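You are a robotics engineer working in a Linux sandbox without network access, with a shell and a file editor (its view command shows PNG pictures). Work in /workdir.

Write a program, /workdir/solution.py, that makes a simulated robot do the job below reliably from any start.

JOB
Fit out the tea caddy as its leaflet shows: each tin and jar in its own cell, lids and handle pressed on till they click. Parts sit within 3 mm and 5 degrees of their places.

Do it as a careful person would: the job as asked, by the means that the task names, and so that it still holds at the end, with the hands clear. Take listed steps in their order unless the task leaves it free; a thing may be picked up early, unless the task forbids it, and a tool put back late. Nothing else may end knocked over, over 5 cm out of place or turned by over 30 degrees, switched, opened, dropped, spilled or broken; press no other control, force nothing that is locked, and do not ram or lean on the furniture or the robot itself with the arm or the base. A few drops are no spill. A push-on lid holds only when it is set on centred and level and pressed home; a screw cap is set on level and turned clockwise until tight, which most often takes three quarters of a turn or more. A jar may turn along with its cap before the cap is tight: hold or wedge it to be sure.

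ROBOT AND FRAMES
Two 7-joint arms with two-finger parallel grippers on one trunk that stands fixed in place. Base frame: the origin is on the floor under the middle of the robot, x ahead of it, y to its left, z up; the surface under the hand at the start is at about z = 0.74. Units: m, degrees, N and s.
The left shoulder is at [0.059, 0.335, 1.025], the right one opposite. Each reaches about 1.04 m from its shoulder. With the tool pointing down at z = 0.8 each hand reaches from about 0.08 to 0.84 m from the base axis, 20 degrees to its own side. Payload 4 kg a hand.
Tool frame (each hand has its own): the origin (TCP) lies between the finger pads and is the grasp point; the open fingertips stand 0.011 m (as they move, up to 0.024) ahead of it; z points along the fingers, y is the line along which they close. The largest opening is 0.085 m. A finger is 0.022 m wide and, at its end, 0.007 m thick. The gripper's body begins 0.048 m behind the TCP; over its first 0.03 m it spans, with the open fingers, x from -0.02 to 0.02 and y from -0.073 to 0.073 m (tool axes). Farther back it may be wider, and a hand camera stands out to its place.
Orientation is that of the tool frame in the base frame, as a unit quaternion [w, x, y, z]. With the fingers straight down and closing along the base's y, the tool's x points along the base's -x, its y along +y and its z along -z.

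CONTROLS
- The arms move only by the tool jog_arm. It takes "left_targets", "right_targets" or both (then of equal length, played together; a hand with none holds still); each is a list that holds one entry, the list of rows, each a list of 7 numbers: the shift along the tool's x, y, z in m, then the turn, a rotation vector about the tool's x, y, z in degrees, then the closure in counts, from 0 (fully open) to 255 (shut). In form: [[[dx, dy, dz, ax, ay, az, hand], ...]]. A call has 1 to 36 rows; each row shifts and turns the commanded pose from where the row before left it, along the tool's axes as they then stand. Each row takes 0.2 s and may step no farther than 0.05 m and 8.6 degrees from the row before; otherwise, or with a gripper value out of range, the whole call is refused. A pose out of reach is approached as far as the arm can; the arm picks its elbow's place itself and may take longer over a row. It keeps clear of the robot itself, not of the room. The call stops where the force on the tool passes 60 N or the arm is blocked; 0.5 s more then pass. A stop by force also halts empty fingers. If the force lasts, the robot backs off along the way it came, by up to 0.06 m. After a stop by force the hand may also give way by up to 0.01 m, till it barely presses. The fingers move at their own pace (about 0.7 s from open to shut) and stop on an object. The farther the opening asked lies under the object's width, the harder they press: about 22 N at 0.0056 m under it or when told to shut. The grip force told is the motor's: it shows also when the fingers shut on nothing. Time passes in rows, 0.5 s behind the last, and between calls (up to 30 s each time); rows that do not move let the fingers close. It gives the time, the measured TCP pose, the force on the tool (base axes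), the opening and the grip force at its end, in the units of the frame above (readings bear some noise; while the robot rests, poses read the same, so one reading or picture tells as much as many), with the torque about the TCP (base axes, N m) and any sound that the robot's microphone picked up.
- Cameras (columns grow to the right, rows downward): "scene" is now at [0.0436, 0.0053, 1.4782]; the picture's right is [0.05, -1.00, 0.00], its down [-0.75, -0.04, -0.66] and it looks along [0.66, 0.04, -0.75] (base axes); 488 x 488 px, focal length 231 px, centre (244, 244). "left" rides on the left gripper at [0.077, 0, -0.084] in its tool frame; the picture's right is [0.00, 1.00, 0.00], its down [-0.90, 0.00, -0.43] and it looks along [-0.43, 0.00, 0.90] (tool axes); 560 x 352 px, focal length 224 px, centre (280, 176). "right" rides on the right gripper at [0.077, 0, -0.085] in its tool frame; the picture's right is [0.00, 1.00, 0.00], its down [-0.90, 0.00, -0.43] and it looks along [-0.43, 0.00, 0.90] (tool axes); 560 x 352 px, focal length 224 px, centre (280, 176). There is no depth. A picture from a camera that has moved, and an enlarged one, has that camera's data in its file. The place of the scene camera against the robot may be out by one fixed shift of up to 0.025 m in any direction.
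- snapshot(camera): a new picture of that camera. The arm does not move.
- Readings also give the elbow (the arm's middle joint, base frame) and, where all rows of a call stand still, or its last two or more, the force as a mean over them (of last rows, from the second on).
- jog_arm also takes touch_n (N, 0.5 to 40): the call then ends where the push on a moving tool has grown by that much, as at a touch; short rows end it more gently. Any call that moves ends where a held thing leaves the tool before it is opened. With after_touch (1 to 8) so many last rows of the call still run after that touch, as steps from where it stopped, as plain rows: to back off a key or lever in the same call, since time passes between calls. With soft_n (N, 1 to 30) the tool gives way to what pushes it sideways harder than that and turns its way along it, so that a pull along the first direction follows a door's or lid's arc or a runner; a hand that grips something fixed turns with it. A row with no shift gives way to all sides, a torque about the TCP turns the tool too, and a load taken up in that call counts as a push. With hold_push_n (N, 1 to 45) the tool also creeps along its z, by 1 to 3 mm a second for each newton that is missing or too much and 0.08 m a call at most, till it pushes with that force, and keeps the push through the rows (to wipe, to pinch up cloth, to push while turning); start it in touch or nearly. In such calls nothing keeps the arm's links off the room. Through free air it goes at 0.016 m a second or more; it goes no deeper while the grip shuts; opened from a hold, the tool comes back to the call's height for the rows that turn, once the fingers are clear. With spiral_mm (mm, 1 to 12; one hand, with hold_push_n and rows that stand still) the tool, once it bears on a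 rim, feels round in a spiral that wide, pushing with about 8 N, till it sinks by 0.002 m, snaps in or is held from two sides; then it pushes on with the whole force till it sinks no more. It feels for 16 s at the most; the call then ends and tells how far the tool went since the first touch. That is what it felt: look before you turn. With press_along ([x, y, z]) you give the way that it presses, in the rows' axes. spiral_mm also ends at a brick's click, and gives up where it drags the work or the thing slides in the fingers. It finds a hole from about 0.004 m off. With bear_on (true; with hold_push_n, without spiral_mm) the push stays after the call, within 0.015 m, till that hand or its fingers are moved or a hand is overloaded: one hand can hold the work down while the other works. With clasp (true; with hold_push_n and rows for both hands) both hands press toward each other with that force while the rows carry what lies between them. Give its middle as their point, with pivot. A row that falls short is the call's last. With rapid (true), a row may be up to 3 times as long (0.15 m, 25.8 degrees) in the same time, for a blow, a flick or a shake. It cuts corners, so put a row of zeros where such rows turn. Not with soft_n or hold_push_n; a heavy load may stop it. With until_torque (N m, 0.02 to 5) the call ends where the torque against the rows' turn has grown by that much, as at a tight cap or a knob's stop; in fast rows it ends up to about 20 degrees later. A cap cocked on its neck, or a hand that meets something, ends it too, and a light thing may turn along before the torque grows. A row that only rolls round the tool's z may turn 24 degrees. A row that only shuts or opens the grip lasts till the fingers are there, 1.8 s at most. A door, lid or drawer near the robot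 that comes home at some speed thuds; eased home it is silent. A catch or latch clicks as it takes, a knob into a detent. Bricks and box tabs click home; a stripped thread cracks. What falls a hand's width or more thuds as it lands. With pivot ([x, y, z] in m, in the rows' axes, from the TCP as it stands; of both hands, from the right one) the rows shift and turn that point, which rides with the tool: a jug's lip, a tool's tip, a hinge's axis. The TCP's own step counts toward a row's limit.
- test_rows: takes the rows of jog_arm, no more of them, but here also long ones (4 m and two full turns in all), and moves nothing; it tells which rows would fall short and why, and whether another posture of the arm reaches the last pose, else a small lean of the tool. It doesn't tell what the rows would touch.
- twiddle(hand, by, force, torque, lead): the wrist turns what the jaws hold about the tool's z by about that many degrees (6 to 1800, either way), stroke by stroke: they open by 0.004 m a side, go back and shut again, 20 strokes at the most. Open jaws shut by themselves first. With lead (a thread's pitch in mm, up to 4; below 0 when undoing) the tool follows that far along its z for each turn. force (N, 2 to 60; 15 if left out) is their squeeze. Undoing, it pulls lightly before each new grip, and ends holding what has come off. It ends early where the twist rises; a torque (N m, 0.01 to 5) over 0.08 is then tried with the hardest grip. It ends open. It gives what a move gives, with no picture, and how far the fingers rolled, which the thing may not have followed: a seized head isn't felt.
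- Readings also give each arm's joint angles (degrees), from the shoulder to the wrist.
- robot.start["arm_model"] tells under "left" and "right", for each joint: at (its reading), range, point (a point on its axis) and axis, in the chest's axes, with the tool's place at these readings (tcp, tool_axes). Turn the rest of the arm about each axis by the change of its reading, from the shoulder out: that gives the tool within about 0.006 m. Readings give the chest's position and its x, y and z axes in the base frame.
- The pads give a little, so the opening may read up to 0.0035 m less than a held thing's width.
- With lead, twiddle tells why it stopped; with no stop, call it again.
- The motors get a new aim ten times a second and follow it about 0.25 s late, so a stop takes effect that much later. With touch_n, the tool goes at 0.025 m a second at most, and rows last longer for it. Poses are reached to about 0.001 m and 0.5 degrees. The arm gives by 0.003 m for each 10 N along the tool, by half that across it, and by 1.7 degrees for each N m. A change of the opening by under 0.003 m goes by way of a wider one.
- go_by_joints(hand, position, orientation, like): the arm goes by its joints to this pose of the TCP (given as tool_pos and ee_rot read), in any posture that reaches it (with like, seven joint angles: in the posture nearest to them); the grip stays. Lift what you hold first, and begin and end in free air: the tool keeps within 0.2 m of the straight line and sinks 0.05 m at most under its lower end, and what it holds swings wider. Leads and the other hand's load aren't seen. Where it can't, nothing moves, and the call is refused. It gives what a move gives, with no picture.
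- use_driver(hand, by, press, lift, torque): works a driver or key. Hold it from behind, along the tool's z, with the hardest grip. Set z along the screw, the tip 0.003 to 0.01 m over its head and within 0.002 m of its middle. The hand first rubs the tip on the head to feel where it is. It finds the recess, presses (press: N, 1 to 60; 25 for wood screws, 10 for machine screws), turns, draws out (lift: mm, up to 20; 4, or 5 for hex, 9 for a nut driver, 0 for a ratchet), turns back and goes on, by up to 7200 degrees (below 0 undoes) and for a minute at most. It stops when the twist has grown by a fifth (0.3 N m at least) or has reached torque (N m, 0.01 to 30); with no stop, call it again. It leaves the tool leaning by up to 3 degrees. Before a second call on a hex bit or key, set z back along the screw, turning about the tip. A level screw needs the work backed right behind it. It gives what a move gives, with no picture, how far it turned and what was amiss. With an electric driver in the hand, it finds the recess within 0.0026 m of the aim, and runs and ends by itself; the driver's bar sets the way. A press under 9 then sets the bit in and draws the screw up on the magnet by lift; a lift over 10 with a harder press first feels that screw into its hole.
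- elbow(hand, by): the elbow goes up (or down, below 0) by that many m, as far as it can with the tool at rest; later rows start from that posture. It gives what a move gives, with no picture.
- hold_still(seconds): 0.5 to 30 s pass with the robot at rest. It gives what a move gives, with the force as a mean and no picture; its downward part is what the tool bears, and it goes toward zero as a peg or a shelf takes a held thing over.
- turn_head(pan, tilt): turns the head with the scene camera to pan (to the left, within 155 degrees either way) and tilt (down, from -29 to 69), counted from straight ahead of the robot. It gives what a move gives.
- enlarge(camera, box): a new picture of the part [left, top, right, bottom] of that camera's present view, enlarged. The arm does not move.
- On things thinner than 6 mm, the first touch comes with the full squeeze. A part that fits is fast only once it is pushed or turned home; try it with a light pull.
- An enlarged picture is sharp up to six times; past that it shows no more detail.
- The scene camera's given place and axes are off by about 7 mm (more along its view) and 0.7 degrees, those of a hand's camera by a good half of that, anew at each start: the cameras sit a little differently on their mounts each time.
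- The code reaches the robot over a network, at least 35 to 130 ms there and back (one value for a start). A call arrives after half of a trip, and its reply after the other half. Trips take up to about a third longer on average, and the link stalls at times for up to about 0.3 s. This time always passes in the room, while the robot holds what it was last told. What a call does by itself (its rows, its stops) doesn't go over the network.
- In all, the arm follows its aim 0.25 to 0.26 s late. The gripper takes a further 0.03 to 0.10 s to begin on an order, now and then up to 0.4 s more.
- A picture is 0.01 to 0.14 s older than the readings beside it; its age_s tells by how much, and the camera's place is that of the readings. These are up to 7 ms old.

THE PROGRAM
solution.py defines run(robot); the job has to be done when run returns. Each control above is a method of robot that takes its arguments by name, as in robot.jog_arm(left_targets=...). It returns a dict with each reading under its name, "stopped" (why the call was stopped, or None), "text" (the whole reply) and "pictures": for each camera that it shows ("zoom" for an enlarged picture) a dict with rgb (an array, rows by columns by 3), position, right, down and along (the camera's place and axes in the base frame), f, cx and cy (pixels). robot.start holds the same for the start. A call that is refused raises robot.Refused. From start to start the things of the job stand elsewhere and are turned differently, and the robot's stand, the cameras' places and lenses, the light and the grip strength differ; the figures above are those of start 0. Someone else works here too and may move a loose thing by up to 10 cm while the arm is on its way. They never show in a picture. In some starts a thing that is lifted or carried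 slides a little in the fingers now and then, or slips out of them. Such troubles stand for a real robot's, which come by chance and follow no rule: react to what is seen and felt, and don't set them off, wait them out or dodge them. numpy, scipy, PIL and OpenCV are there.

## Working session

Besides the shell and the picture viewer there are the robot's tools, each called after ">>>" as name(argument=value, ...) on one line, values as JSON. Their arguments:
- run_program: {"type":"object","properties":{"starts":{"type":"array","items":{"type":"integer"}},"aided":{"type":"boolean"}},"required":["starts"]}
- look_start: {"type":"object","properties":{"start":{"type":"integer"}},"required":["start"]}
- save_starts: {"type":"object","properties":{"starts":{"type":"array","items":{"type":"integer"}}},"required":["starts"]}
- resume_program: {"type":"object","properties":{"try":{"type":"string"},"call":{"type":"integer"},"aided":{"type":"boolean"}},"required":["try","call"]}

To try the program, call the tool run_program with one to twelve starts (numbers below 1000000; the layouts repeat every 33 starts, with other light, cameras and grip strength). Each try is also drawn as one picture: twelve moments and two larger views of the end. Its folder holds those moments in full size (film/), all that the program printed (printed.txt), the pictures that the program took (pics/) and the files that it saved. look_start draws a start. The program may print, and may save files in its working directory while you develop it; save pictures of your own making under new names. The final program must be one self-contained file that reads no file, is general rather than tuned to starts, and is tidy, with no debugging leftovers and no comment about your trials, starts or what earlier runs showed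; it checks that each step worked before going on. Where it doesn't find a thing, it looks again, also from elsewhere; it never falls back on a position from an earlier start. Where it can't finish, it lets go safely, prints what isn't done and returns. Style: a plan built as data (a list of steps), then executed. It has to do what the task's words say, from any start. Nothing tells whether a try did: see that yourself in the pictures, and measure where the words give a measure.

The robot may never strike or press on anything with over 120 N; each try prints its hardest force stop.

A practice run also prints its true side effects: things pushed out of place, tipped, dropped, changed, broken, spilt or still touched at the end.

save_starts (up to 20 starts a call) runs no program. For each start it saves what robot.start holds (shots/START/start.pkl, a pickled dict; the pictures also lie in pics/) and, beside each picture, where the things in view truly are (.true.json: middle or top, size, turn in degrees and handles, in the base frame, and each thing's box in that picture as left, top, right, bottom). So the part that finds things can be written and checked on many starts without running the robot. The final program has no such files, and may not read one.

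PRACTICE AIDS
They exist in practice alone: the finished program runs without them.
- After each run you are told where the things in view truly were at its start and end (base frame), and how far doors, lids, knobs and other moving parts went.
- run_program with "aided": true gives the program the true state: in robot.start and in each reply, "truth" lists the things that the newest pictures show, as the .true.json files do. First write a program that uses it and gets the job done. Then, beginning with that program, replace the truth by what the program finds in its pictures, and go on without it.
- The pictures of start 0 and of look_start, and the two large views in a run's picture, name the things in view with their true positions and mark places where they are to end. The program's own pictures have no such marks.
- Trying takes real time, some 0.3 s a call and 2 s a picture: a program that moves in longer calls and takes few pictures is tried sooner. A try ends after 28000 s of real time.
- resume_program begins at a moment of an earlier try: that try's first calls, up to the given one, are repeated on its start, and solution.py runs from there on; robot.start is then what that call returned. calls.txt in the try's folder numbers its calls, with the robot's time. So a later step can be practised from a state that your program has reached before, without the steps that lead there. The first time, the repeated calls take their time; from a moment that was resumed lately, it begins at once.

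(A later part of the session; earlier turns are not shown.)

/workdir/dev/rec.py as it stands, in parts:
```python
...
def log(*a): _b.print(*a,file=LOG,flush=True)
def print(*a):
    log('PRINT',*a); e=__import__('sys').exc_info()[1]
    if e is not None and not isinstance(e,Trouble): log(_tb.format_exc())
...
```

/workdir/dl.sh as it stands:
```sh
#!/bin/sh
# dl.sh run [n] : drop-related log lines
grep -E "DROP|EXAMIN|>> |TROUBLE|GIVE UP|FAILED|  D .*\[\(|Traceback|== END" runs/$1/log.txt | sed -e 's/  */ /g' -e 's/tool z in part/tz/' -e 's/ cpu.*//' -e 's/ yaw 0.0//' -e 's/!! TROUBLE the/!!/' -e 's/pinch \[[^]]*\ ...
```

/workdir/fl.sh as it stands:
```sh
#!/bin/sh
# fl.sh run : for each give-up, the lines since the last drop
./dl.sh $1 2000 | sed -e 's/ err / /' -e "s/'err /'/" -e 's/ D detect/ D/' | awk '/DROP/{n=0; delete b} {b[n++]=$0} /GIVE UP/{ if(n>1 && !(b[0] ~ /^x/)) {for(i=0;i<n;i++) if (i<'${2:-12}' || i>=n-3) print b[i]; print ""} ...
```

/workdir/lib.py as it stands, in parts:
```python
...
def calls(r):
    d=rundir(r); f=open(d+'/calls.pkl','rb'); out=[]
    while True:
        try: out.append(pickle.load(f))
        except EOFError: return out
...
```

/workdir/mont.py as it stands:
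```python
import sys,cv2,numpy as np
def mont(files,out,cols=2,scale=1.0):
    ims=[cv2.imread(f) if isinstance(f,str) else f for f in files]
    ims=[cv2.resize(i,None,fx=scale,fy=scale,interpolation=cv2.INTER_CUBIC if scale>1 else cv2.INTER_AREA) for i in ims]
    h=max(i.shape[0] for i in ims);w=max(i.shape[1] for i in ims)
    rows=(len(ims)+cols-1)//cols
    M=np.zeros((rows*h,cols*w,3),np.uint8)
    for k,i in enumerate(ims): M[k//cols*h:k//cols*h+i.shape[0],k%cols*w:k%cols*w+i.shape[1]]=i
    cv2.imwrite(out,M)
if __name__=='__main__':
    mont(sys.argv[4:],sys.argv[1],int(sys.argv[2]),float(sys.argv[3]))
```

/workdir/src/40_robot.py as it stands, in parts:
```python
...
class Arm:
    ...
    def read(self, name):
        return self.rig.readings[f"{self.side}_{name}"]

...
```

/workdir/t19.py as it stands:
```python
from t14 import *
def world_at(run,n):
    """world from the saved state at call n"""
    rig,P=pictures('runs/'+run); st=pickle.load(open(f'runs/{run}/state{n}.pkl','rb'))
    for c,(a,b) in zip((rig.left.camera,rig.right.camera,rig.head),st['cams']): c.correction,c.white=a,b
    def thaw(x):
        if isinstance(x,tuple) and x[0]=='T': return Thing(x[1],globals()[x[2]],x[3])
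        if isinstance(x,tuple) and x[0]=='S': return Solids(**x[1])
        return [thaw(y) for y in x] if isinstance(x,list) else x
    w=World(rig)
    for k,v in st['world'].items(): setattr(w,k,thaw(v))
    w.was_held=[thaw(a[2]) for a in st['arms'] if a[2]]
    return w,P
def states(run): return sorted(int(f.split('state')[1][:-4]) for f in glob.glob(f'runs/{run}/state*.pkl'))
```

>>> run_program(starts=[117,118,119,120,121,122,123,124,125,126], aided=true)

```text
start 117: the program ran to its end; ended at 1559 s after 1174 calls; force stops 0; side effects: none; picture: runs/028_start117/film.png
truly, at the start (base frame, m): tea caddy middle [0.557, 0.044, 0.761], turned -87.0 degrees; short divider middle [0.605, 0.42, 0.766], turned 0.0 degrees; short divider middle [0.605, 0.36, 0.766], turned 0.0 degrees; short divider middle [0.605, 0.3, 0.766], turned 0.0 degrees; long divider middle [0.699, 0.36, 0.766], turned -90.0 degrees; black tea tin middle [0.846, -0.336, 0.782], turned -68.0 degrees; green tea tin middle [0.702, -0.045, 0.782], turned 70.0 degrees; mint tea tin middle [0.639, -0.216, 0.787], turned 166.0 degrees; lemon tea tin middle [0.827, -0.427, 0.782], turned 54.0 degrees; coffee jar middle [0.574, -0.378, 0.781], turned -176.0 degrees; cocoa jar middle [0.881, -0.221, 0.776], turned 13.0 degrees; sugar jar middle [0.355, -0.433, 0.776], turned -4.0 degrees; honey jar middle [0.623, -0.314, 0.781], turned 176.0 degrees; tin lid middle [0.459, -0.152, 0.748], turned 78.0 degrees; tin lid middle [0.559, -0.173, 0.753], turned -168.0 degrees; tin lid middle [0.536, -0.496, 0.748], turned 110.0 degrees
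truly, at the end (base frame, m): tea caddy middle [0.556, 0.044, 0.761], turned -87.0 degrees; short divider middle [0.556, 0.044, 0.77], turned 3.0 degrees; short divider middle [0.592, 0.243, 0.747], turned 0.0 degrees; short divider middle [0.553, 0.103, 0.77], turned 3.0 degrees; long divider middle [0.556, 0.044, 0.77], turned -87.0 degrees; black tea tin middle [0.582, 0.135, 0.792], turned -121.0 degrees; green tea tin middle [0.583, 0.076, 0.792], turned 96.0 degrees; mint tea tin middle [0.587, 0.016, 0.792], turned -130.0 degrees; lemon tea tin middle [0.589, -0.043, 0.792], turned 115.0 degrees; coffee jar middle [0.522, 0.132, 0.786], turned -82.0 degrees; cocoa jar middle [0.525, 0.071, 0.786], turned 20.0 degrees; sugar jar middle [0.529, 0.013, 0.786], turned 149.0 degrees; honey jar middle [0.532, -0.046, 0.786], turned -137.0 degrees; tin lid middle [0.583, 0.076, 0.83], turned 23.0 degrees; tin lid middle [0.369, 0.141, 0.748], turned 139.0 degrees; tin lid middle [0.589, -0.043, 0.83], turned 176.0 degrees

start 118: the program ran to its end; ended at 2368 s after 1563 calls; force stops 0; side effects: none; picture: runs/028_start118/film.png
truly, at the start (base frame, m): tea caddy middle [0.569, 0.093, 0.761], turned -10.0 degrees; short divider middle [0.605, 0.42, 0.766], turned 0.0 degrees; short divider middle [0.605, 0.36, 0.766], turned 0.0 degrees; short divider middle [0.605, 0.3, 0.766], turned 0.0 degrees; long divider middle [0.699, 0.36, 0.766], turned -90.0 degrees; black tea tin middle [0.437, -0.218, 0.782], turned -59.0 degrees; green tea tin middle [0.583, -0.152, 0.787], turned -126.0 degrees; mint tea tin middle [0.823, -0.237, 0.782], turned -27.0 degrees; lemon tea tin middle [0.925, -0.296, 0.782], turned -167.0 degrees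; coffee jar middle [0.81, -0.465, 0.776], turned -48.0 degrees; cocoa jar middle [0.64, -0.234, 0.781], turned -90.0 degrees; sugar jar middle [0.682, -0.054, 0.776], turned -37.0 degrees; honey jar middle [0.537, -0.478, 0.776], turned 103.0 degrees; tin lid middle [0.362, -0.322, 0.748], turned 110.0 degrees; tin lid middle [0.437, -0.352, 0.748], turned -2.0 degrees; tin lid middle [0.656, -0.483, 0.748], turned 4.0 degrees
truly, at the end (base frame, m): tea caddy middle [0.569, 0.094, 0.761], turned -10.0 degrees; short divider middle [0.627, 0.084, 0.77], turned -100.0 degrees; short divider middle [0.569, 0.094, 0.77], turned -100.0 degrees; short divider middle [0.511, 0.104, 0.77], turned -100.0 degrees; long divider middle [0.569, 0.093, 0.77], turned -10.0 degrees; black tea tin middle [0.487, 0.138, 0.792], turned -24.0 degrees; green tea tin middle [0.544, 0.127, 0.792], turned -122.0 degrees; mint tea tin middle [0.603, 0.117, 0.792], turned -36.0 degrees; lemon tea tin middle [0.836, -0.155, 0.767], turned 179.0 degrees; coffee jar middle [0.479, 0.079, 0.786], turned -19.0 degrees; cocoa jar middle [0.534, 0.07, 0.786], turned 23.0 degrees; sugar jar middle [0.592, 0.059, 0.786], turned -32.0 degrees; honey jar middle [0.651, 0.05, 0.786], turned 63.0 degrees; tin lid middle [0.362, -0.322, 0.748], turned 110.0 degrees; tin lid middle [0.437, -0.352, 0.748], turned -2.0 degrees; tin lid middle [0.656, -0.483, 0.748], turned 4.0 degrees

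start 119: the program ran to its end; ended at 1196 s after 984 calls; force stops 0; side effects: none; picture: runs/028_start119/film.png
truly, at the start (base frame, m): tea caddy middle [0.565, 0.107, 0.761], turned -162.0 degrees; short divider middle [0.605, 0.47, 0.766], turned 0.0 degrees; short divider middle [0.605, 0.41, 0.766], turned 0.0 degrees; short divider middle [0.605, 0.35, 0.766], turned 0.0 degrees; long divider middle [0.699, 0.41, 0.766], turned -90.0 degrees; black tea tin middle [0.789, -0.417, 0.782], turned -56.0 degrees; green tea tin middle [0.411, -0.05, 0.782], turned 175.0 degrees; mint tea tin middle [0.798, -0.25, 0.782], turned -121.0 degrees; lemon tea tin middle [0.723, -0.127, 0.787], turned -85.0 degrees; coffee jar middle [0.666, -0.329, 0.781], turned -157.0 degrees; cocoa jar middle [0.69, -0.04, 0.776], turned 177.0 degrees; sugar jar middle [0.64, -0.112, 0.781], turned -90.0 degrees; honey jar middle [0.665, -0.204, 0.781], turned 129.0 degrees; tin lid middle [0.557, -0.125, 0.753], turned 165.0 degrees; tin lid middle [0.444, -0.363, 0.748], turned -63.0 degrees; tin lid middle [0.56, -0.256, 0.753], turned 90.0 degrees
truly, at the end (base frame, m): tea caddy middle [0.565, 0.107, 0.761], turned -162.0 degrees; short divider middle [0.602, 0.5, 0.755], turned -1.0 degrees; short divider middle [0.621, 0.126, 0.77], turned -72.0 degrees; short divider middle [0.565, 0.107, 0.77], turned -72.0 degrees; long divider middle [0.565, 0.107, 0.77], turned 18.0 degrees; black tea tin middle [0.657, 0.108, 0.792], turned -24.0 degrees; green tea tin middle [0.601, 0.088, 0.792], turned -142.0 degrees; mint tea tin middle [0.546, 0.07, 0.792], turned -78.0 degrees; lemon tea tin middle [0.489, 0.051, 0.792], turned -71.0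 degrees; coffee jar middle [0.638, 0.162, 0.786], turned 161.0 degrees; cocoa jar middle [0.583, 0.144, 0.786], turned -180.0 degrees; sugar jar middle [0.529, 0.127, 0.786], turned -144.0 degrees; honey jar middle [0.472, 0.109, 0.786], turned 175.0 degrees; tin lid middle [0.657, 0.108, 0.83], turned 152.0 degrees; tin lid middle [0.546, 0.07, 0.83], turned -79.0 degrees; tin lid middle [0.601, 0.088, 0.83], turned 93.0 degrees

start 120: the program ran to its end; ended at 1446 s after 1172 calls; force stops 0; side effects: none; picture: runs/028_start120/film.png
truly, at the start (base frame, m): tea caddy middle [0.514, 0.121, 0.761], turned -11.0 degrees; short divider middle [0.605, 0.47, 0.766], turned 0.0 degrees; short divider middle [0.605, 0.41, 0.766], turned 0.0 degrees; short divider middle [0.605, 0.35, 0.766], turned 0.0 degrees; long divider middle [0.699, 0.41, 0.766], turned -90.0 degrees; black tea tin middle [0.597, -0.329, 0.787], turned -40.0 degrees; green tea tin middle [0.72, -0.112, 0.787], turned -90.0 degrees; mint tea tin middle [0.863, -0.19, 0.782], turned -64.0 degrees; lemon tea tin middle [0.555, -0.141, 0.787], turned -98.0 degrees; coffee jar middle [0.629, -0.424, 0.776], turned -146.0 degrees; cocoa jar middle [0.37, -0.324, 0.776], turned 157.0 degrees; sugar jar middle [0.826, -0.287, 0.776], turned 129.0 degrees; honey jar middle [0.827, -0.416, 0.776], turned -90.0 degrees; tin lid middle [0.459, -0.109, 0.748], turned -70.0 degrees; tin lid middle [0.638, -0.102, 0.753], turned 142.0 degrees; tin lid middle [0.641, -0.206, 0.753], turned -126.0 degrees
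truly, at the end (base frame, m): tea caddy middle [0.514, 0.121, 0.761], turned -11.0 degrees; short divider middle [0.572, 0.11, 0.77], turned -102.0 degrees; short divider middle [0.515, 0.121, 0.77], turned -101.0 degrees; short divider middle [0.457, 0.132, 0.77], turned -101.0 degrees; long divider middle [0.515, 0.121, 0.77], turned -11.0 degrees; black tea tin middle [0.433, 0.167, 0.792], turned 18.0 degrees; green tea tin middle [0.491, 0.157, 0.792], turned -95.0 degrees; mint tea tin middle [0.548, 0.144, 0.792], turned -84.0 degrees; lemon tea tin middle [0.605, 0.132, 0.792], turned 132.0 degrees; coffee jar middle [0.421, 0.109, 0.786], turned -71.0 degrees; cocoa jar middle [0.48, 0.098, 0.786], turned -107.0 degrees; sugar jar middle [0.537, 0.086, 0.786], turned 61.0 degrees; honey jar middle [0.595, 0.074, 0.786], turned 20.0 degrees; tin lid middle [0.433, 0.167, 0.83], turned -30.0 degrees; tin lid middle [0.491, 0.157, 0.83], turned 38.0 degrees; tin lid middle [0.548, 0.144, 0.83], turned -151.0 degrees

start 121: the program ran to its end; ended at 1154 s after 912 calls; force stops 0; side effects: none; picture: runs/028_start121/film.png
truly, at the start (base frame, m): tea caddy middle [0.659, 0.051, 0.761], turned -85.0 degrees; short divider middle [0.605, 0.42, 0.766], turned 0.0 degrees; short divider middle [0.605, 0.36, 0.766], turned 0.0 degrees; short divider middle [0.605, 0.3, 0.766], turned 0.0 degrees; long divider middle [0.699, 0.36, 0.766], turned -90.0 degrees; black tea tin middle [0.839, -0.304, 0.782], turned 107.0 degrees; green tea tin middle [0.683, -0.277, 0.787], turned -56.0 degrees; mint tea tin middle [0.599, -0.307, 0.787], turned 25.0 degrees; lemon tea tin middle [0.838, -0.386, 0.782], turned -21.0 degrees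; coffee jar middle [0.622, -0.48, 0.776], turned 22.0 degrees; cocoa jar middle [0.343, -0.283, 0.776], turned -136.0 degrees; sugar jar middle [0.702, -0.19, 0.781], turned -163.0 degrees; honey jar middle [0.776, -0.475, 0.776], turned -55.0 degrees; tin lid middle [0.56, -0.162, 0.753], turned 90.0 degrees; tin lid middle [0.495, -0.024, 0.748], turned -87.0 degrees; tin lid middle [0.445, -0.31, 0.748], turned 105.0 degrees
truly, at the end (base frame, m): tea caddy middle [0.659, 0.052, 0.761], turned -85.0 degrees; short divider middle [0.664, -0.007, 0.77], turned 5.0 degrees; short divider middle [0.659, 0.052, 0.77], turned 5.0 degrees; short divider middle [0.655, 0.111, 0.77], turned 5.0 degrees; long divider middle [0.659, 0.051, 0.77], turned -85.0 degrees; black tea tin middle [0.681, 0.143, 0.792], turned -173.0 degrees; green tea tin middle [0.686, 0.083, 0.792], turned 24.0 degrees; mint tea tin middle [0.69, 0.024, 0.792], turned 45.0 degrees; lemon tea tin middle [0.695, -0.034, 0.792], turned 29.0 degrees; coffee jar middle [0.622, 0.137, 0.786], turned 15.0 degrees; cocoa jar middle [0.627, 0.078, 0.786], turned -118.0 degrees; sugar jar middle [0.633, 0.02, 0.786], turned 145.0 degrees; honey jar middle [0.637, -0.038, 0.786], turned 30.0 degrees; tin lid middle [0.686, 0.083, 0.83], turned 19.0 degrees; tin lid middle [0.681, 0.143, 0.83], turned -82.0 degrees; tin lid middle [0.695, -0.034, 0.83], turned 126.0 degrees

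start 122: the program ran to its end; ended at 1320 s after 1026 calls; force stops 0; side effects: none; picture: runs/028_start122/film.png
truly, at the start (base frame, m): tea caddy middle [0.609, 0.095, 0.761], turned -100.0 degrees; short divider middle [0.605, 0.47, 0.766], turned 0.0 degrees; short divider middle [0.605, 0.41, 0.766], turned 0.0 degrees; short divider middle [0.605, 0.35, 0.766], turned 0.0 degrees; long divider middle [0.699, 0.41, 0.766], turned -90.0 degrees; black tea tin middle [0.602, -0.427, 0.782], turned -73.0 degrees; green tea tin middle [0.452, 0.005, 0.782], turned 80.0 degrees; mint tea tin middle [0.716, -0.286, 0.787], turned 66.0 degrees; lemon tea tin middle [0.836, -0.33, 0.782], turned 27.0 degrees; coffee jar middle [0.704, -0.191, 0.781], turned 60.0 degrees; cocoa jar middle [0.5, -0.388, 0.776], turned 67.0 degrees; sugar jar middle [0.415, -0.109, 0.776], turned -18.0 degrees; honey jar middle [0.38, -0.228, 0.776], turned 71.0 degrees; tin lid middle [0.59, -0.102, 0.753], turned -100.0 degrees; tin lid middle [0.62, -0.191, 0.753], turned 178.0 degrees; tin lid middle [0.56, -0.256, 0.753], turned 90.0 degrees
truly, at the end (base frame, m): tea caddy middle [0.609, 0.095, 0.761], turned -100.0 degrees; short divider middle [0.598, 0.036, 0.77], turned -10.0 degrees; short divider middle [0.609, 0.095, 0.77], turned -10.0 degrees; short divider middle [0.619, 0.153, 0.77], turned -10.0 degrees; long divider middle [0.609, 0.094, 0.77], turned -100.0 degrees; black tea tin middle [0.652, 0.176, 0.792], turned 177.0 degrees; green tea tin middle [0.641, 0.118, 0.792], turned 53.0 degrees; mint tea tin middle [0.633, 0.059, 0.792], turned 160.0 degrees; lemon tea tin middle [0.623, 0.0, 0.792], turned 104.0 degrees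; coffee jar middle [0.594, 0.187, 0.786], turned -106.0 degrees; cocoa jar middle [0.585, 0.128, 0.786], turned 42.0 degrees; sugar jar middle [0.574, 0.071, 0.786], turned 91.0 degrees; honey jar middle [0.564, 0.012, 0.786], turned 80.0 degrees; tin lid middle [0.652, 0.176, 0.83], turned 24.0 degrees; tin lid middle [0.641, 0.118, 0.83], turned -104.0 degrees; tin lid middle [0.633, 0.059, 0.83], turned 157.0 degrees

start 123: the program ran to its end; ended at 2440 s after 1620 calls; force stops 0; side effects: caddy jar0 broken; picture: runs/028_start123/film.png
truly, at the start (base frame, m): tea caddy middle [0.58, 0.095, 0.761], turned -90.0 degrees; short divider middle [0.605, 0.47, 0.766], turned 0.0 degrees; short divider middle [0.605, 0.41, 0.766], turned 0.0 degrees; short divider middle [0.605, 0.35, 0.766], turned 0.0 degrees; long divider middle [0.699, 0.41, 0.766], turned -90.0 degrees; black tea tin middle [0.828, -0.328, 0.782], turned -49.0 degrees; green tea tin middle [0.806, -0.172, 0.782], turned 42.0 degrees; mint tea tin middle [0.458, -0.23, 0.782], turned -45.0 degrees; lemon tea tin middle [0.406, -0.066, 0.782], turned 166.0 degrees; coffee jar middle [0.699, -0.405, 0.776], turned 30.0 degrees; cocoa jar middle [0.706, -0.146, 0.781], turned 150.0 degrees; sugar jar middle [0.715, -0.014, 0.776], turned 79.0 degrees; honey jar middle [0.711, -0.315, 0.781], turned -163.0 degrees; tin lid middle [0.45, 0.093, 0.748], turned -14.0 degrees; tin lid middle [0.709, 0.089, 0.748], turned -159.0 degrees; tin lid middle [0.606, -0.253, 0.753], turned -177.0 degrees
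truly, at the end (base frame, m): tea caddy middle [0.58, 0.095, 0.761], turned -90.0 degrees; short divider middle [0.58, 0.096, 0.77], turned 0.0 degrees; short divider middle [0.586, 0.304, 0.747], turned -5.0 degrees; short divider middle [0.58, 0.154, 0.77], turned 0.0 degrees; long divider middle [0.58, 0.096, 0.77], turned 90.0 degrees; black tea tin middle [0.609, 0.184, 0.792], turned -1.0 degrees; green tea tin middle [0.609, 0.125, 0.792], turned 87.0 degrees; mint tea tin middle [0.609, 0.066, 0.792], turned -64.0 degrees; lemon tea tin middle [0.609, 0.006, 0.792], turned 136.0 degrees; coffee jar middle [-11.463, -1.65, -60.033], turned 153.0 degrees; cocoa jar middle [0.551, 0.124, 0.786], turned 150.0 degrees; sugar jar middle [0.55, 0.065, 0.786], turned 91.0 degrees; honey jar middle [0.55, 0.008, 0.786], turned 152.0 degrees; tin lid middle [0.609, 0.125, 0.83], turned -30.0 degrees; tin lid middle [0.609, 0.184, 0.83], turned -175.0 degrees; tin lid middle [0.609, 0.066, 0.83], turned -103.0 degrees

start 124: the program ran to its end; ended at 1183 s after 925 calls; force stops 0; side effects: none; picture: runs/028_start124/film.png
truly, at the start (base frame, m): tea caddy middle [0.467, 0.163, 0.761], turned -7.0 degrees; short divider middle [0.605, 0.47, 0.766], turned 0.0 degrees; short divider middle [0.605, 0.41, 0.766], turned 0.0 degrees; short divider middle [0.605, 0.35, 0.766], turned 0.0 degrees; long divider middle [0.699, 0.41, 0.766], turned -90.0 degrees; black tea tin middle [0.373, -0.24, 0.782], turned -97.0 degrees; green tea tin middle [0.652, -0.101, 0.787], turned 125.0 degrees; mint tea tin middle [0.549, -0.133, 0.787], turned 157.0 degrees; lemon tea tin middle [0.453, -0.115, 0.782], turned -113.0 degrees; coffee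 jar middle [0.864, -0.19, 0.776], turned -127.0 degrees; cocoa jar middle [0.589, -0.281, 0.781], turned -160.0 degrees; sugar jar middle [0.671, 0.068, 0.776], turned -30.0 degrees; honey jar middle [0.65, -0.446, 0.776], turned 55.0 degrees; tin lid middle [0.63, -0.187, 0.753], turned 66.0 degrees; tin lid middle [0.554, 0.023, 0.748], turned -99.0 degrees; tin lid middle [0.524, -0.434, 0.748], turned 26.0 degrees
truly, at the end (base frame, m): tea caddy middle [0.467, 0.163, 0.761], turned -7.0 degrees; short divider middle [0.468, 0.163, 0.77], turned -97.0 degrees; short divider middle [0.409, 0.17, 0.77], turned -97.0 degrees; short divider middle [0.541, 0.248, 0.749], turned -3.0 degrees; long divider middle [0.468, 0.163, 0.77], turned -7.0 degrees; black tea tin middle [0.383, 0.204, 0.792], turned -42.0 degrees; green tea tin middle [0.441, 0.196, 0.792], turned 133.0 degrees; mint tea tin middle [0.5, 0.189, 0.792], turned -42.0 degrees; lemon tea tin middle [0.557, 0.181, 0.792], turned -92.0 degrees; coffee jar middle [0.374, 0.143, 0.786], turned 1.0 degrees; cocoa jar middle [0.434, 0.137, 0.786], turned -121.0 degrees; sugar jar middle [0.493, 0.13, 0.786], turned -52.0 degrees; honey jar middle [0.552, 0.124, 0.786], turned -162.0 degrees; tin lid middle [0.441, 0.196, 0.83], turned 43.0 degrees; tin lid middle [0.383, 0.204, 0.83], turned -130.0 degrees; tin lid middle [0.5, 0.189, 0.83], turned 35.0 degrees

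start 125: the program ran to its end; ended at 1256 s after 1014 calls; force stops 0; side effects: none; picture: runs/028_start125/film.png
truly, at the start (base frame, m): tea caddy middle [0.522, 0.222, 0.761], turned -3.0 degrees; short divider middle [0.605, 0.57, 0.766], turned 0.0 degrees; short divider middle [0.605, 0.51, 0.766], turned 0.0 degrees; short divider middle [0.605, 0.45, 0.766], turned 0.0 degrees; long divider middle [0.699, 0.51, 0.766], turned -90.0 degrees; black tea tin middle [0.73, -0.229, 0.787], turned -167.0 degrees; green tea tin middle [0.706, 0.078, 0.782], turned 123.0 degrees; mint tea tin middle [0.52, -0.338, 0.782], turned -55.0 degrees; lemon tea tin middle [0.452, -0.07, 0.782], turned -96.0 degrees; coffee jar middle [0.871, -0.09, 0.776], turned -67.0 degrees; cocoa jar middle [0.839, -0.202, 0.776], turned -153.0 degrees; sugar jar middle [0.45, 0.07, 0.776], turned -76.0 degrees; honey jar middle [0.566, -0.078, 0.781], turned 101.0 degrees; tin lid middle [0.434, -0.196, 0.748], turned -20.0 degrees; tin lid middle [0.718, -0.069, 0.753], turned -4.0 degrees; tin lid middle [0.681, -0.331, 0.748], turned 163.0 degrees
truly, at the end (base frame, m): tea caddy middle [0.522, 0.222, 0.761], turned -3.0 degrees; short divider middle [0.581, 0.22, 0.77], turned -93.0 degrees; short divider middle [0.522, 0.222, 0.77], turned -93.0 degrees; short divider middle [0.464, 0.225, 0.77], turned -93.0 degrees; long divider middle [0.523, 0.223, 0.77], turned 177.0 degrees; black tea tin middle [0.435, 0.257, 0.792], turned 106.0 degrees; green tea tin middle [0.494, 0.254, 0.792], turned 136.0 degrees; mint tea tin middle [0.552, 0.25, 0.792], turned 139.0 degrees; lemon tea tin middle [0.611, 0.246, 0.792], turned -54.0 degrees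; coffee jar middle [0.434, 0.197, 0.786], turned 6.0 degrees; cocoa jar middle [0.492, 0.193, 0.786], turned -21.0 degrees; sugar jar middle [0.55, 0.192, 0.786], turned -94.0 degrees; honey jar middle [0.61, 0.188, 0.786], turned 99.0 degrees; tin lid middle [0.552, 0.25, 0.83], turned 34.0 degrees; tin lid middle [0.494, 0.254, 0.83], turned 28.0 degrees; tin lid middle [0.611, 0.246, 0.83], turned -111.0 degrees

start 126: the program ran to its end; ended at 994 s after 786 calls; force stops 0; side effects: none; picture: runs/028_start126/film.png
truly, at the start (base frame, m): tea caddy middle [0.507, 0.211, 0.761], turned 176.0 degrees; short divider middle [0.605, 0.52, 0.766], turned 0.0 degrees; short divider middle [0.605, 0.46, 0.766], turned 0.0 degrees; short divider middle [0.605, 0.4, 0.766], turned 0.0 degrees; long divider middle [0.699, 0.46, 0.766], turned -90.0 degrees; black tea tin middle [0.822, -0.157, 0.782], turned -127.0 degrees; green tea tin middle [0.72, -0.062, 0.787], turned -90.0 degrees; mint tea tin middle [0.654, -0.377, 0.782], turned -150.0 degrees; lemon tea tin middle [0.655, -0.128, 0.787], turned 169.0 degrees; coffee jar middle [0.671, 0.044, 0.776], turned 134.0 degrees; cocoa jar middle [0.825, -0.317, 0.776], turned -140.0 degrees; sugar jar middle [0.632, -0.257, 0.781], turned 145.0 degrees; honey jar middle [0.461, 0.083, 0.776], turned -21.0 degrees; tin lid middle [0.734, -0.146, 0.753], turned -121.0 degrees; tin lid middle [0.463, -0.036, 0.748], turned -164.0 degrees; tin lid middle [0.456, -0.353, 0.748], turned -127.0 degrees
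truly, at the end (base frame, m): tea caddy middle [0.507, 0.211, 0.761], turned 176.0 degrees; short divider middle [0.448, 0.215, 0.77], turned -94.0 degrees; short divider middle [0.508, 0.211, 0.77], turned -94.0 degrees; short divider middle [0.566, 0.207, 0.77], turned -94.0 degrees; long divider middle [0.508, 0.211, 0.77], turned 176.0 degrees; black tea tin middle [0.592, 0.175, 0.792], turned -88.0 degrees; green tea tin middle [0.533, 0.179, 0.792], turned -79.0 degrees; mint tea tin middle [0.475, 0.184, 0.792], turned -140.0 degrees; lemon tea tin middle [0.416, 0.188, 0.792], turned 158.0 degrees; coffee jar middle [0.597, 0.234, 0.786], turned 87.0 degrees; cocoa jar middle [0.539, 0.238, 0.786], turned -84.0 degrees; sugar jar middle [0.48, 0.242, 0.786], turned -144.0 degrees; honey jar middle [0.42, 0.247, 0.786], turned -25.0 degrees; tin lid middle [0.533, 0.179, 0.83], turned -172.0 degrees; tin lid middle [0.592, 0.175, 0.83], turned -120.0 degrees; tin lid middle [0.475, 0.184, 0.83], turned -132.0 degrees
```

```bash
cd /workdir; for d in runs/028_*; do echo "$d drops $(grep -c DROP $d/log.txt) $(grep -E 'FAILED' $d/log.txt) tb $(grep -c Traceback $d/log.txt)"; done; for s in 117 118 119 123 124; do echo "#### $s"; ./fl.sh 028_start$s 7; done | cut -c1-125
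```

```text
runs/028_start117 drops 9 PRINT FAILED [2, 8] tb 0
runs/028_start118 drops 6 PRINT FAILED [7, 8, 9, 11] tb 0
runs/028_start119 drops 4 PRINT FAILED [2] tb 0
runs/028_start120 drops 6 PRINT FAILED [] tb 0
runs/028_start121 drops 4 PRINT FAILED [] tb 0
runs/028_start122 drops 7 PRINT FAILED [] tb 0
runs/028_start123 drops 6 PRINT FAILED [2, 12] tb 0
runs/028_start124 drops 6 PRINT FAILED [2] tb 0
runs/028_start125 drops 8 PRINT FAILED [1] tb 0
runs/028_start126 drops 5 PRINT FAILED [] tb 0
#### 117
 DROP SD foot [592.8 280.6 845.1]
!! SD slipped out of the hand
 EXAMINE SD [592.5 241.6 747.4] 90 [-0.5 -0.4 0.4] yaw -0.3 lean 90.0/90
 EXAMINED [592.6 241.9 747.4] 90 [-0.4 -0.1 0.4] yaw -0.0 lean 90.0/90
 D_fallen [('SD', [593.0, 242.0, 747.0], 90, '[-0.4 -0.1 0.4] yaw -0.0 lean 90.0/90')] lost []
 >> pick left cost 2.4  tz [0.0, -0.0, -1.0] at [604. 419. 791.5]
      5 !! TROUBLE no grip on the SD is free
!! GIVE UP 2 SD

 DROP lid foot [563.8 -88.5 858.5]
!! lid slipped out of the hand
 D [('lid', [677.0, -156.0, 753.0], 0, '[ 1.1 -0.6 -0.4] lean 0.0/180')] lost []
 >> pick right cost 2.8  tz [0.21, -0.0, -0.98] at [ 677.1 -158.7 770.9]
!! lid is not as it was
 >> pick right cost 2.8  tz [0.21, -0.0, -0.98] at [ 676.3 -158.5 770.9]
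!! lid is not as it was
 >> pick right cost 2.8  tz [0.21, -0.0, -0.98] at [ 676.3 -158.5 770.9]
      2 !! lid does not go home
!! GIVE UP 8 lid on the black tea

#### 118
 DROP lemon tea foot [ 845.1 -298.7 843.1]
!! lemon tea slipped out of the hand
 EXAMINE lemon tea [779.5 -49.3 819.3] 90 [-56.5 105.7 52.3] lean 90.0/89
 EXAMINED None
 EXAMINE lemon tea [ 771.1 -190.3 791.8] 0 [-64.9 -35.3 24.8] lean 0.4/89
 EXAMINED None
 EXAMINE lemon tea [760.6 -28.8 816.8] 90 [-75.4 126.2 49.8] lean 90.0/89
 EXAMINED None
!! TROUBLE no lemon tea is in sight
!! GIVE UP 7 lemon tea

 >> pick left cost 2.8  tz [0.21, -0.0, -0.98] at [ 359.3 -316.1 765.9]
!! TROUBLE no free way for the left hand
 >> pick left cost 2.8  tz [0.21, -0.0, -0.98] at [ 359.2 -316.2 765.9]
!! TROUBLE no free way for the left hand
 >> pick left cost 2.8  tz [0.21, -0.0, -0.98] at [ 359.2 -316.2 765.9]
!! TROUBLE no free way for the left hand
 >> pick left cost 2.8  tz [0.21, -0.0, -0.98] at [ 359.3 -316.1 765.9]
 >> pick left cost 2.8  tz [0.21, -0.0, -0.98] at [ 359.2 -316.2 765.9]
!! TROUBLE no free way for the left hand
!! GIVE UP 8 lid on the black tea

 >> pick left cost 2.7  tz [0.21, -0.0, -0.98] at [ 359.2 -316.2 765.9]
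!! TROUBLE no free way for the left hand
 >> pick left cost 2.7  tz [0.21, -0.0, -0.98] at [ 359.2 -316.2 765.9]
!! TROUBLE no free way for the left hand
 >> pick left cost 2.7  tz [0.21, -0.0, -0.98] at [ 359.2 -316.2 765.9]
!! TROUBLE no free way for the left hand
 >> pick left cost 2.7  tz [0.21, -0.0, -0.98] at [ 359.3 -316.1 765.9]
 >> pick left cost 2.7  tz [0.21, -0.0, -0.98] at [ 359.2 -316.2 765.9]
!! TROUBLE no free way for the left hand
!! GIVE UP 9 lid on the green tea

 DROP lid foot [ 590.8 -265.5 855.2]
!! lid slipped out of the hand
 D [('lid', [588.0, -259.0, 753.0], 0, '[151.2 93. 4.6] lean 0.0/0')] lost []
 >> pick right cost 2.8  tz [0.21, -0.0, -0.98] at [ 586.6 -261.7 770.9]
 >> pick left cost 1.0  tz [0.0, -0.0, -1.0] at [602.2 116.7 846.1]
!! GIVE UP 11 lid on the lemon tea

#### 119
 DROP SD foot [607.4 469.8 791.2]
!! SD slipped out of the hand
 EXAMINE SD [581.3 466.1 775.6] 45 [-23.7 -28.9 18.6] yaw -0.2 lean 45.0/121
 EXAMINED [604.3 493.2 755.4] 114 [-0.7 -1.8 -1.6] yaw -0.2 lean 113.9/121
 D_fallen [('SD', [604.0, 493.0, 755.0], 114, '[-0.7 -1.8 -1.6] yaw -0.2 lean 113.9/121')] lost []
 >> pick left cost 16.8  tz [0.0, 1.0, -0.0] at [573.9 357.9 785. ]
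 >> hand_over left cost 3.2  tz [0.01, 1.0, 0.0] at [ 600. 0. 1000.]
      5 !! TROUBLE no grip on the SD is free
!! GIVE UP 2 SD

#### 123
 DROP SD foot [595.7 292.1 846.5]
!! SD slipped out of the hand
 EXAMINE SD [586.3 302.9 749.9] 90 [-1.7 -1.1 2.9] yaw -0.6 lean 90.0/90
 EXAMINED [587.8 304.1 747.4] 90 [-0.2 0.1 0.4] yaw -0.6 lean 90.0/90
 D_fallen [('SD', [588.0, 304.0, 747.0], 90, '[-0.2 0.1 0.4] yaw -0.6 lean 90.0/90')] lost []
 >> pick left cost 2.4  tz [0.0, -0.0, -1.0] at [605. 469.7 791.5]
      5 !! TROUBLE no grip on the SD is free
!! GIVE UP 2 SD

 DROP coffee foot [ 699.2 -404.1 784.4]
!! coffee slipped out of the hand
 EXAMINE coffee [ 698.6 -405.1 775.7] 0 [12161.6 1244.9 60808.7] lean 0.1/156
 EXAMINED None
 EXAMINE coffee [527.5 125.7 814.3] 90 [11990.5 1775.7 60847.3] lean 90.0/156
 EXAMINED None
 EXAMINE coffee [561.5 16.9 809.3] 90 [12024.5 1666.9 60842.3] lean 90.0/156
 EXAMINED None
!! TROUBLE no coffee is in sight
!! GIVE UP 12 coffee

#### 124
 DROP SD foot [533.4 247.8 881.1]
!! SD slipped out of the hand
 EXAMINE SD [464.8 162.8 774.7] 0 [-3.2 -0.2 4.7] lean 0.0/0
 EXAMINED None
 EXAMINE SD [537.5 132.9 790.3] 69 [ 69.5 -30.1 20.3] yaw -84.6 lean 68.6/0
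 EXAMINED [540.7 248.2 748.3] 110 [-0.3 0.2 -0.7] yaw 0.5 lean 109.9/110
 D_fallen [('SD', [541.0, 248.0, 748.0], 110, '[-0.3 0.2 -0.7] yaw 0.5 lean 109.9/110')] lost []
      4 !! TROUBLE no grip on the SD is free
!! GIVE UP 2 SD
```

```bash
cd /workdir; grep -n -B12 -m1 "no free way" runs/028_start118/log.txt | cut -c1-170; echo; grep -n -A8 "DROP coffee" runs/028_start123/log.txt | cut -c1-210; python - <<'E'
from lib import *
C=calls('runs/028_start123'); L=open('runs/028_start123/log.txt').read().split('\n')
k=next(i for i,l in enumerate(L) if 'DROP coffee' in l); n=int(L[k+1].split()[0])
last=None
for m,nm,kw,r in C[n-6:n+40]:
    if isinstance(r,dict):
        t=[(x['centre'],x.get('tilt')) for x in r.get('truth') or [] if isinstance(x,dict) and 'coffee' in x.get('name','') and 'centre' in x]
        if (t and t!=last) or r.get('heard'): print(m,nm,r.get('time_s'),t,r.get('heard')); last=t
E
cat t42.py
```

```text
1129-   M  lid True [0.9, 0.9] d [0.  0.1 0. ] [-0. -0.  0.] err [-1.1  3.2 -0.4] yaw 0.0 lean 0.0/0
1130-   M  lid True [0.94, 0.94] d [0.  0.1 0. ] [-0. -0.  0.] err [-2.2  3.  -0.4] yaw 0.0 lean 0.0/0
1131-   M  cocoa True [0.92, 0.92] d [ 0.1  0.  -0. ] [-0. -0. -0.] err [-1.1  0.8 -0.3] yaw 0.0 lean 0.0/0
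1132-   M  sugar True [0.72, 0.71] d [ 0.  -0.1 -0. ] [ 0. -0. -0.] err [ 0.4  0.8 -0.3] yaw 0.0 lean 0.0/0
1133-   M  lid True [0.96, 0.96] d [ 0.  0. -0.] [ 0. -0.  0.] err [-71.  121.6   4.6] yaw 0.0 lean 0.0/0
1134-   M  honey True [0.86, 0.85] d [ 0. -0. -0.] [ 0. -0.  0.] err [-2.4  2.2 -0.3] yaw 0.0 lean 0.0/0
1135-   M  handle True [0.91, 0.89] d [-0. -0. -0.] [-0.  0. -0.] 
1136-   M  lid True [0.95, 0.95] d [0. 0. 0.] [-0. -0.  0.] err [-2.8  1.  -0.4] yaw 0.0 lean 0.0/0
1137-   M  coffee True [0.86, 0.83] d [ 0. -0. -0.] [-0. -0.  0.] err [-2.2  0.1 -0.3] yaw 0.0 lean 0.0/0
1138-== STEP 8 lid call 1021 t 1644.5 cpu 528
1139-   >> pick left cost 2.8 pinch [ 0.   0.  11.2] tool z in part [0.21, -0.0, -0.98] at [ 359.3 -316.1  765.9] cpu 528
1140-1022 1649.4 jog l 1  [0.4509, 0.481, 1.071] F [0.0, -0.2, 0.6] w 0.0653  
1141:!! TROUBLE no free way for the left hand

1070:   DROP coffee foot [ 699.2 -404.1  784.4]
1071-691 860.0 jog r 5  [0.6963, -0.4044, 0.8826] F [0.3, 0.4, -0.2] w 0.0541  
1072-692 861.3 jog r 1  [0.6962, -0.4044, 0.8823] F [1.1, -0.4, 0.2] w 0.0  
1073-!! TROUBLE the coffee slipped out of the hand
1074-PRINT coffee: the coffee slipped out of the hand
1075-== RECOVER call 692
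1076-693 862.3 jog r 1  [0.6962, -0.4044, 0.8823] F [0.7, -0.3, -0.3] w 0.0079  {'heard': 'crash'}
1077-694 863.1 jog r 1  [0.6962, -0.4033, 0.8815] F [-0.3, 0.0, -0.5] w 0.0079  
1078-695 863.8 jog r 1  [0.696, -0.4043, 0.9211] F [-0.3, 0.6, -0.1] w 0.0079  
685 enlarge None [([0.699, -0.405, 0.776], 0)] None
689 jog_arm 857.0 [([0.699, -0.404, 0.776], 0)] None
690 jog_arm 858.4 [([0.699, -0.404, 0.805], 0)] None
691 jog_arm 860.0 [([0.602, -0.398, 0.768], 84)] None
692 jog_arm 861.3 [([0.369, -0.537, 0.732], 30)] None
693 jog_arm 862.3 [([-11.463, -1.65, -60.033], 156)] crash
# plan a grasp in a saved state: t42.py run call step
from t19 import *
import time
for a in sys.argv[1:]:
    run,n,k=a.split(':'); n=min(x for x in states(run) if x>=int(n)); w,P=world_at(run,n); h=Handler(w); step=PLAN[int(k)]; t0=time.time()
    for t in w.loose:
        if t.name==step.part: print(t.name,t.middle.round(3),round(lean(t.frame)),t.frame[:3,2].round(2),round(t.solids.gap(w.solids(t),.1)*1000))
    try:
        t,g=h.choose(step.part,w.caddy.frame@step.place); print(a,n,t.name,g.arm.side,round(g.cost,1),g.hold.pinch,inv(g.hold.frame)[:3,2].round(2),g.tool[:3,2].round(2),round(time.time()-t0))
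    except Trouble as e: print(a,n,e,round(time.time()-t0))
```

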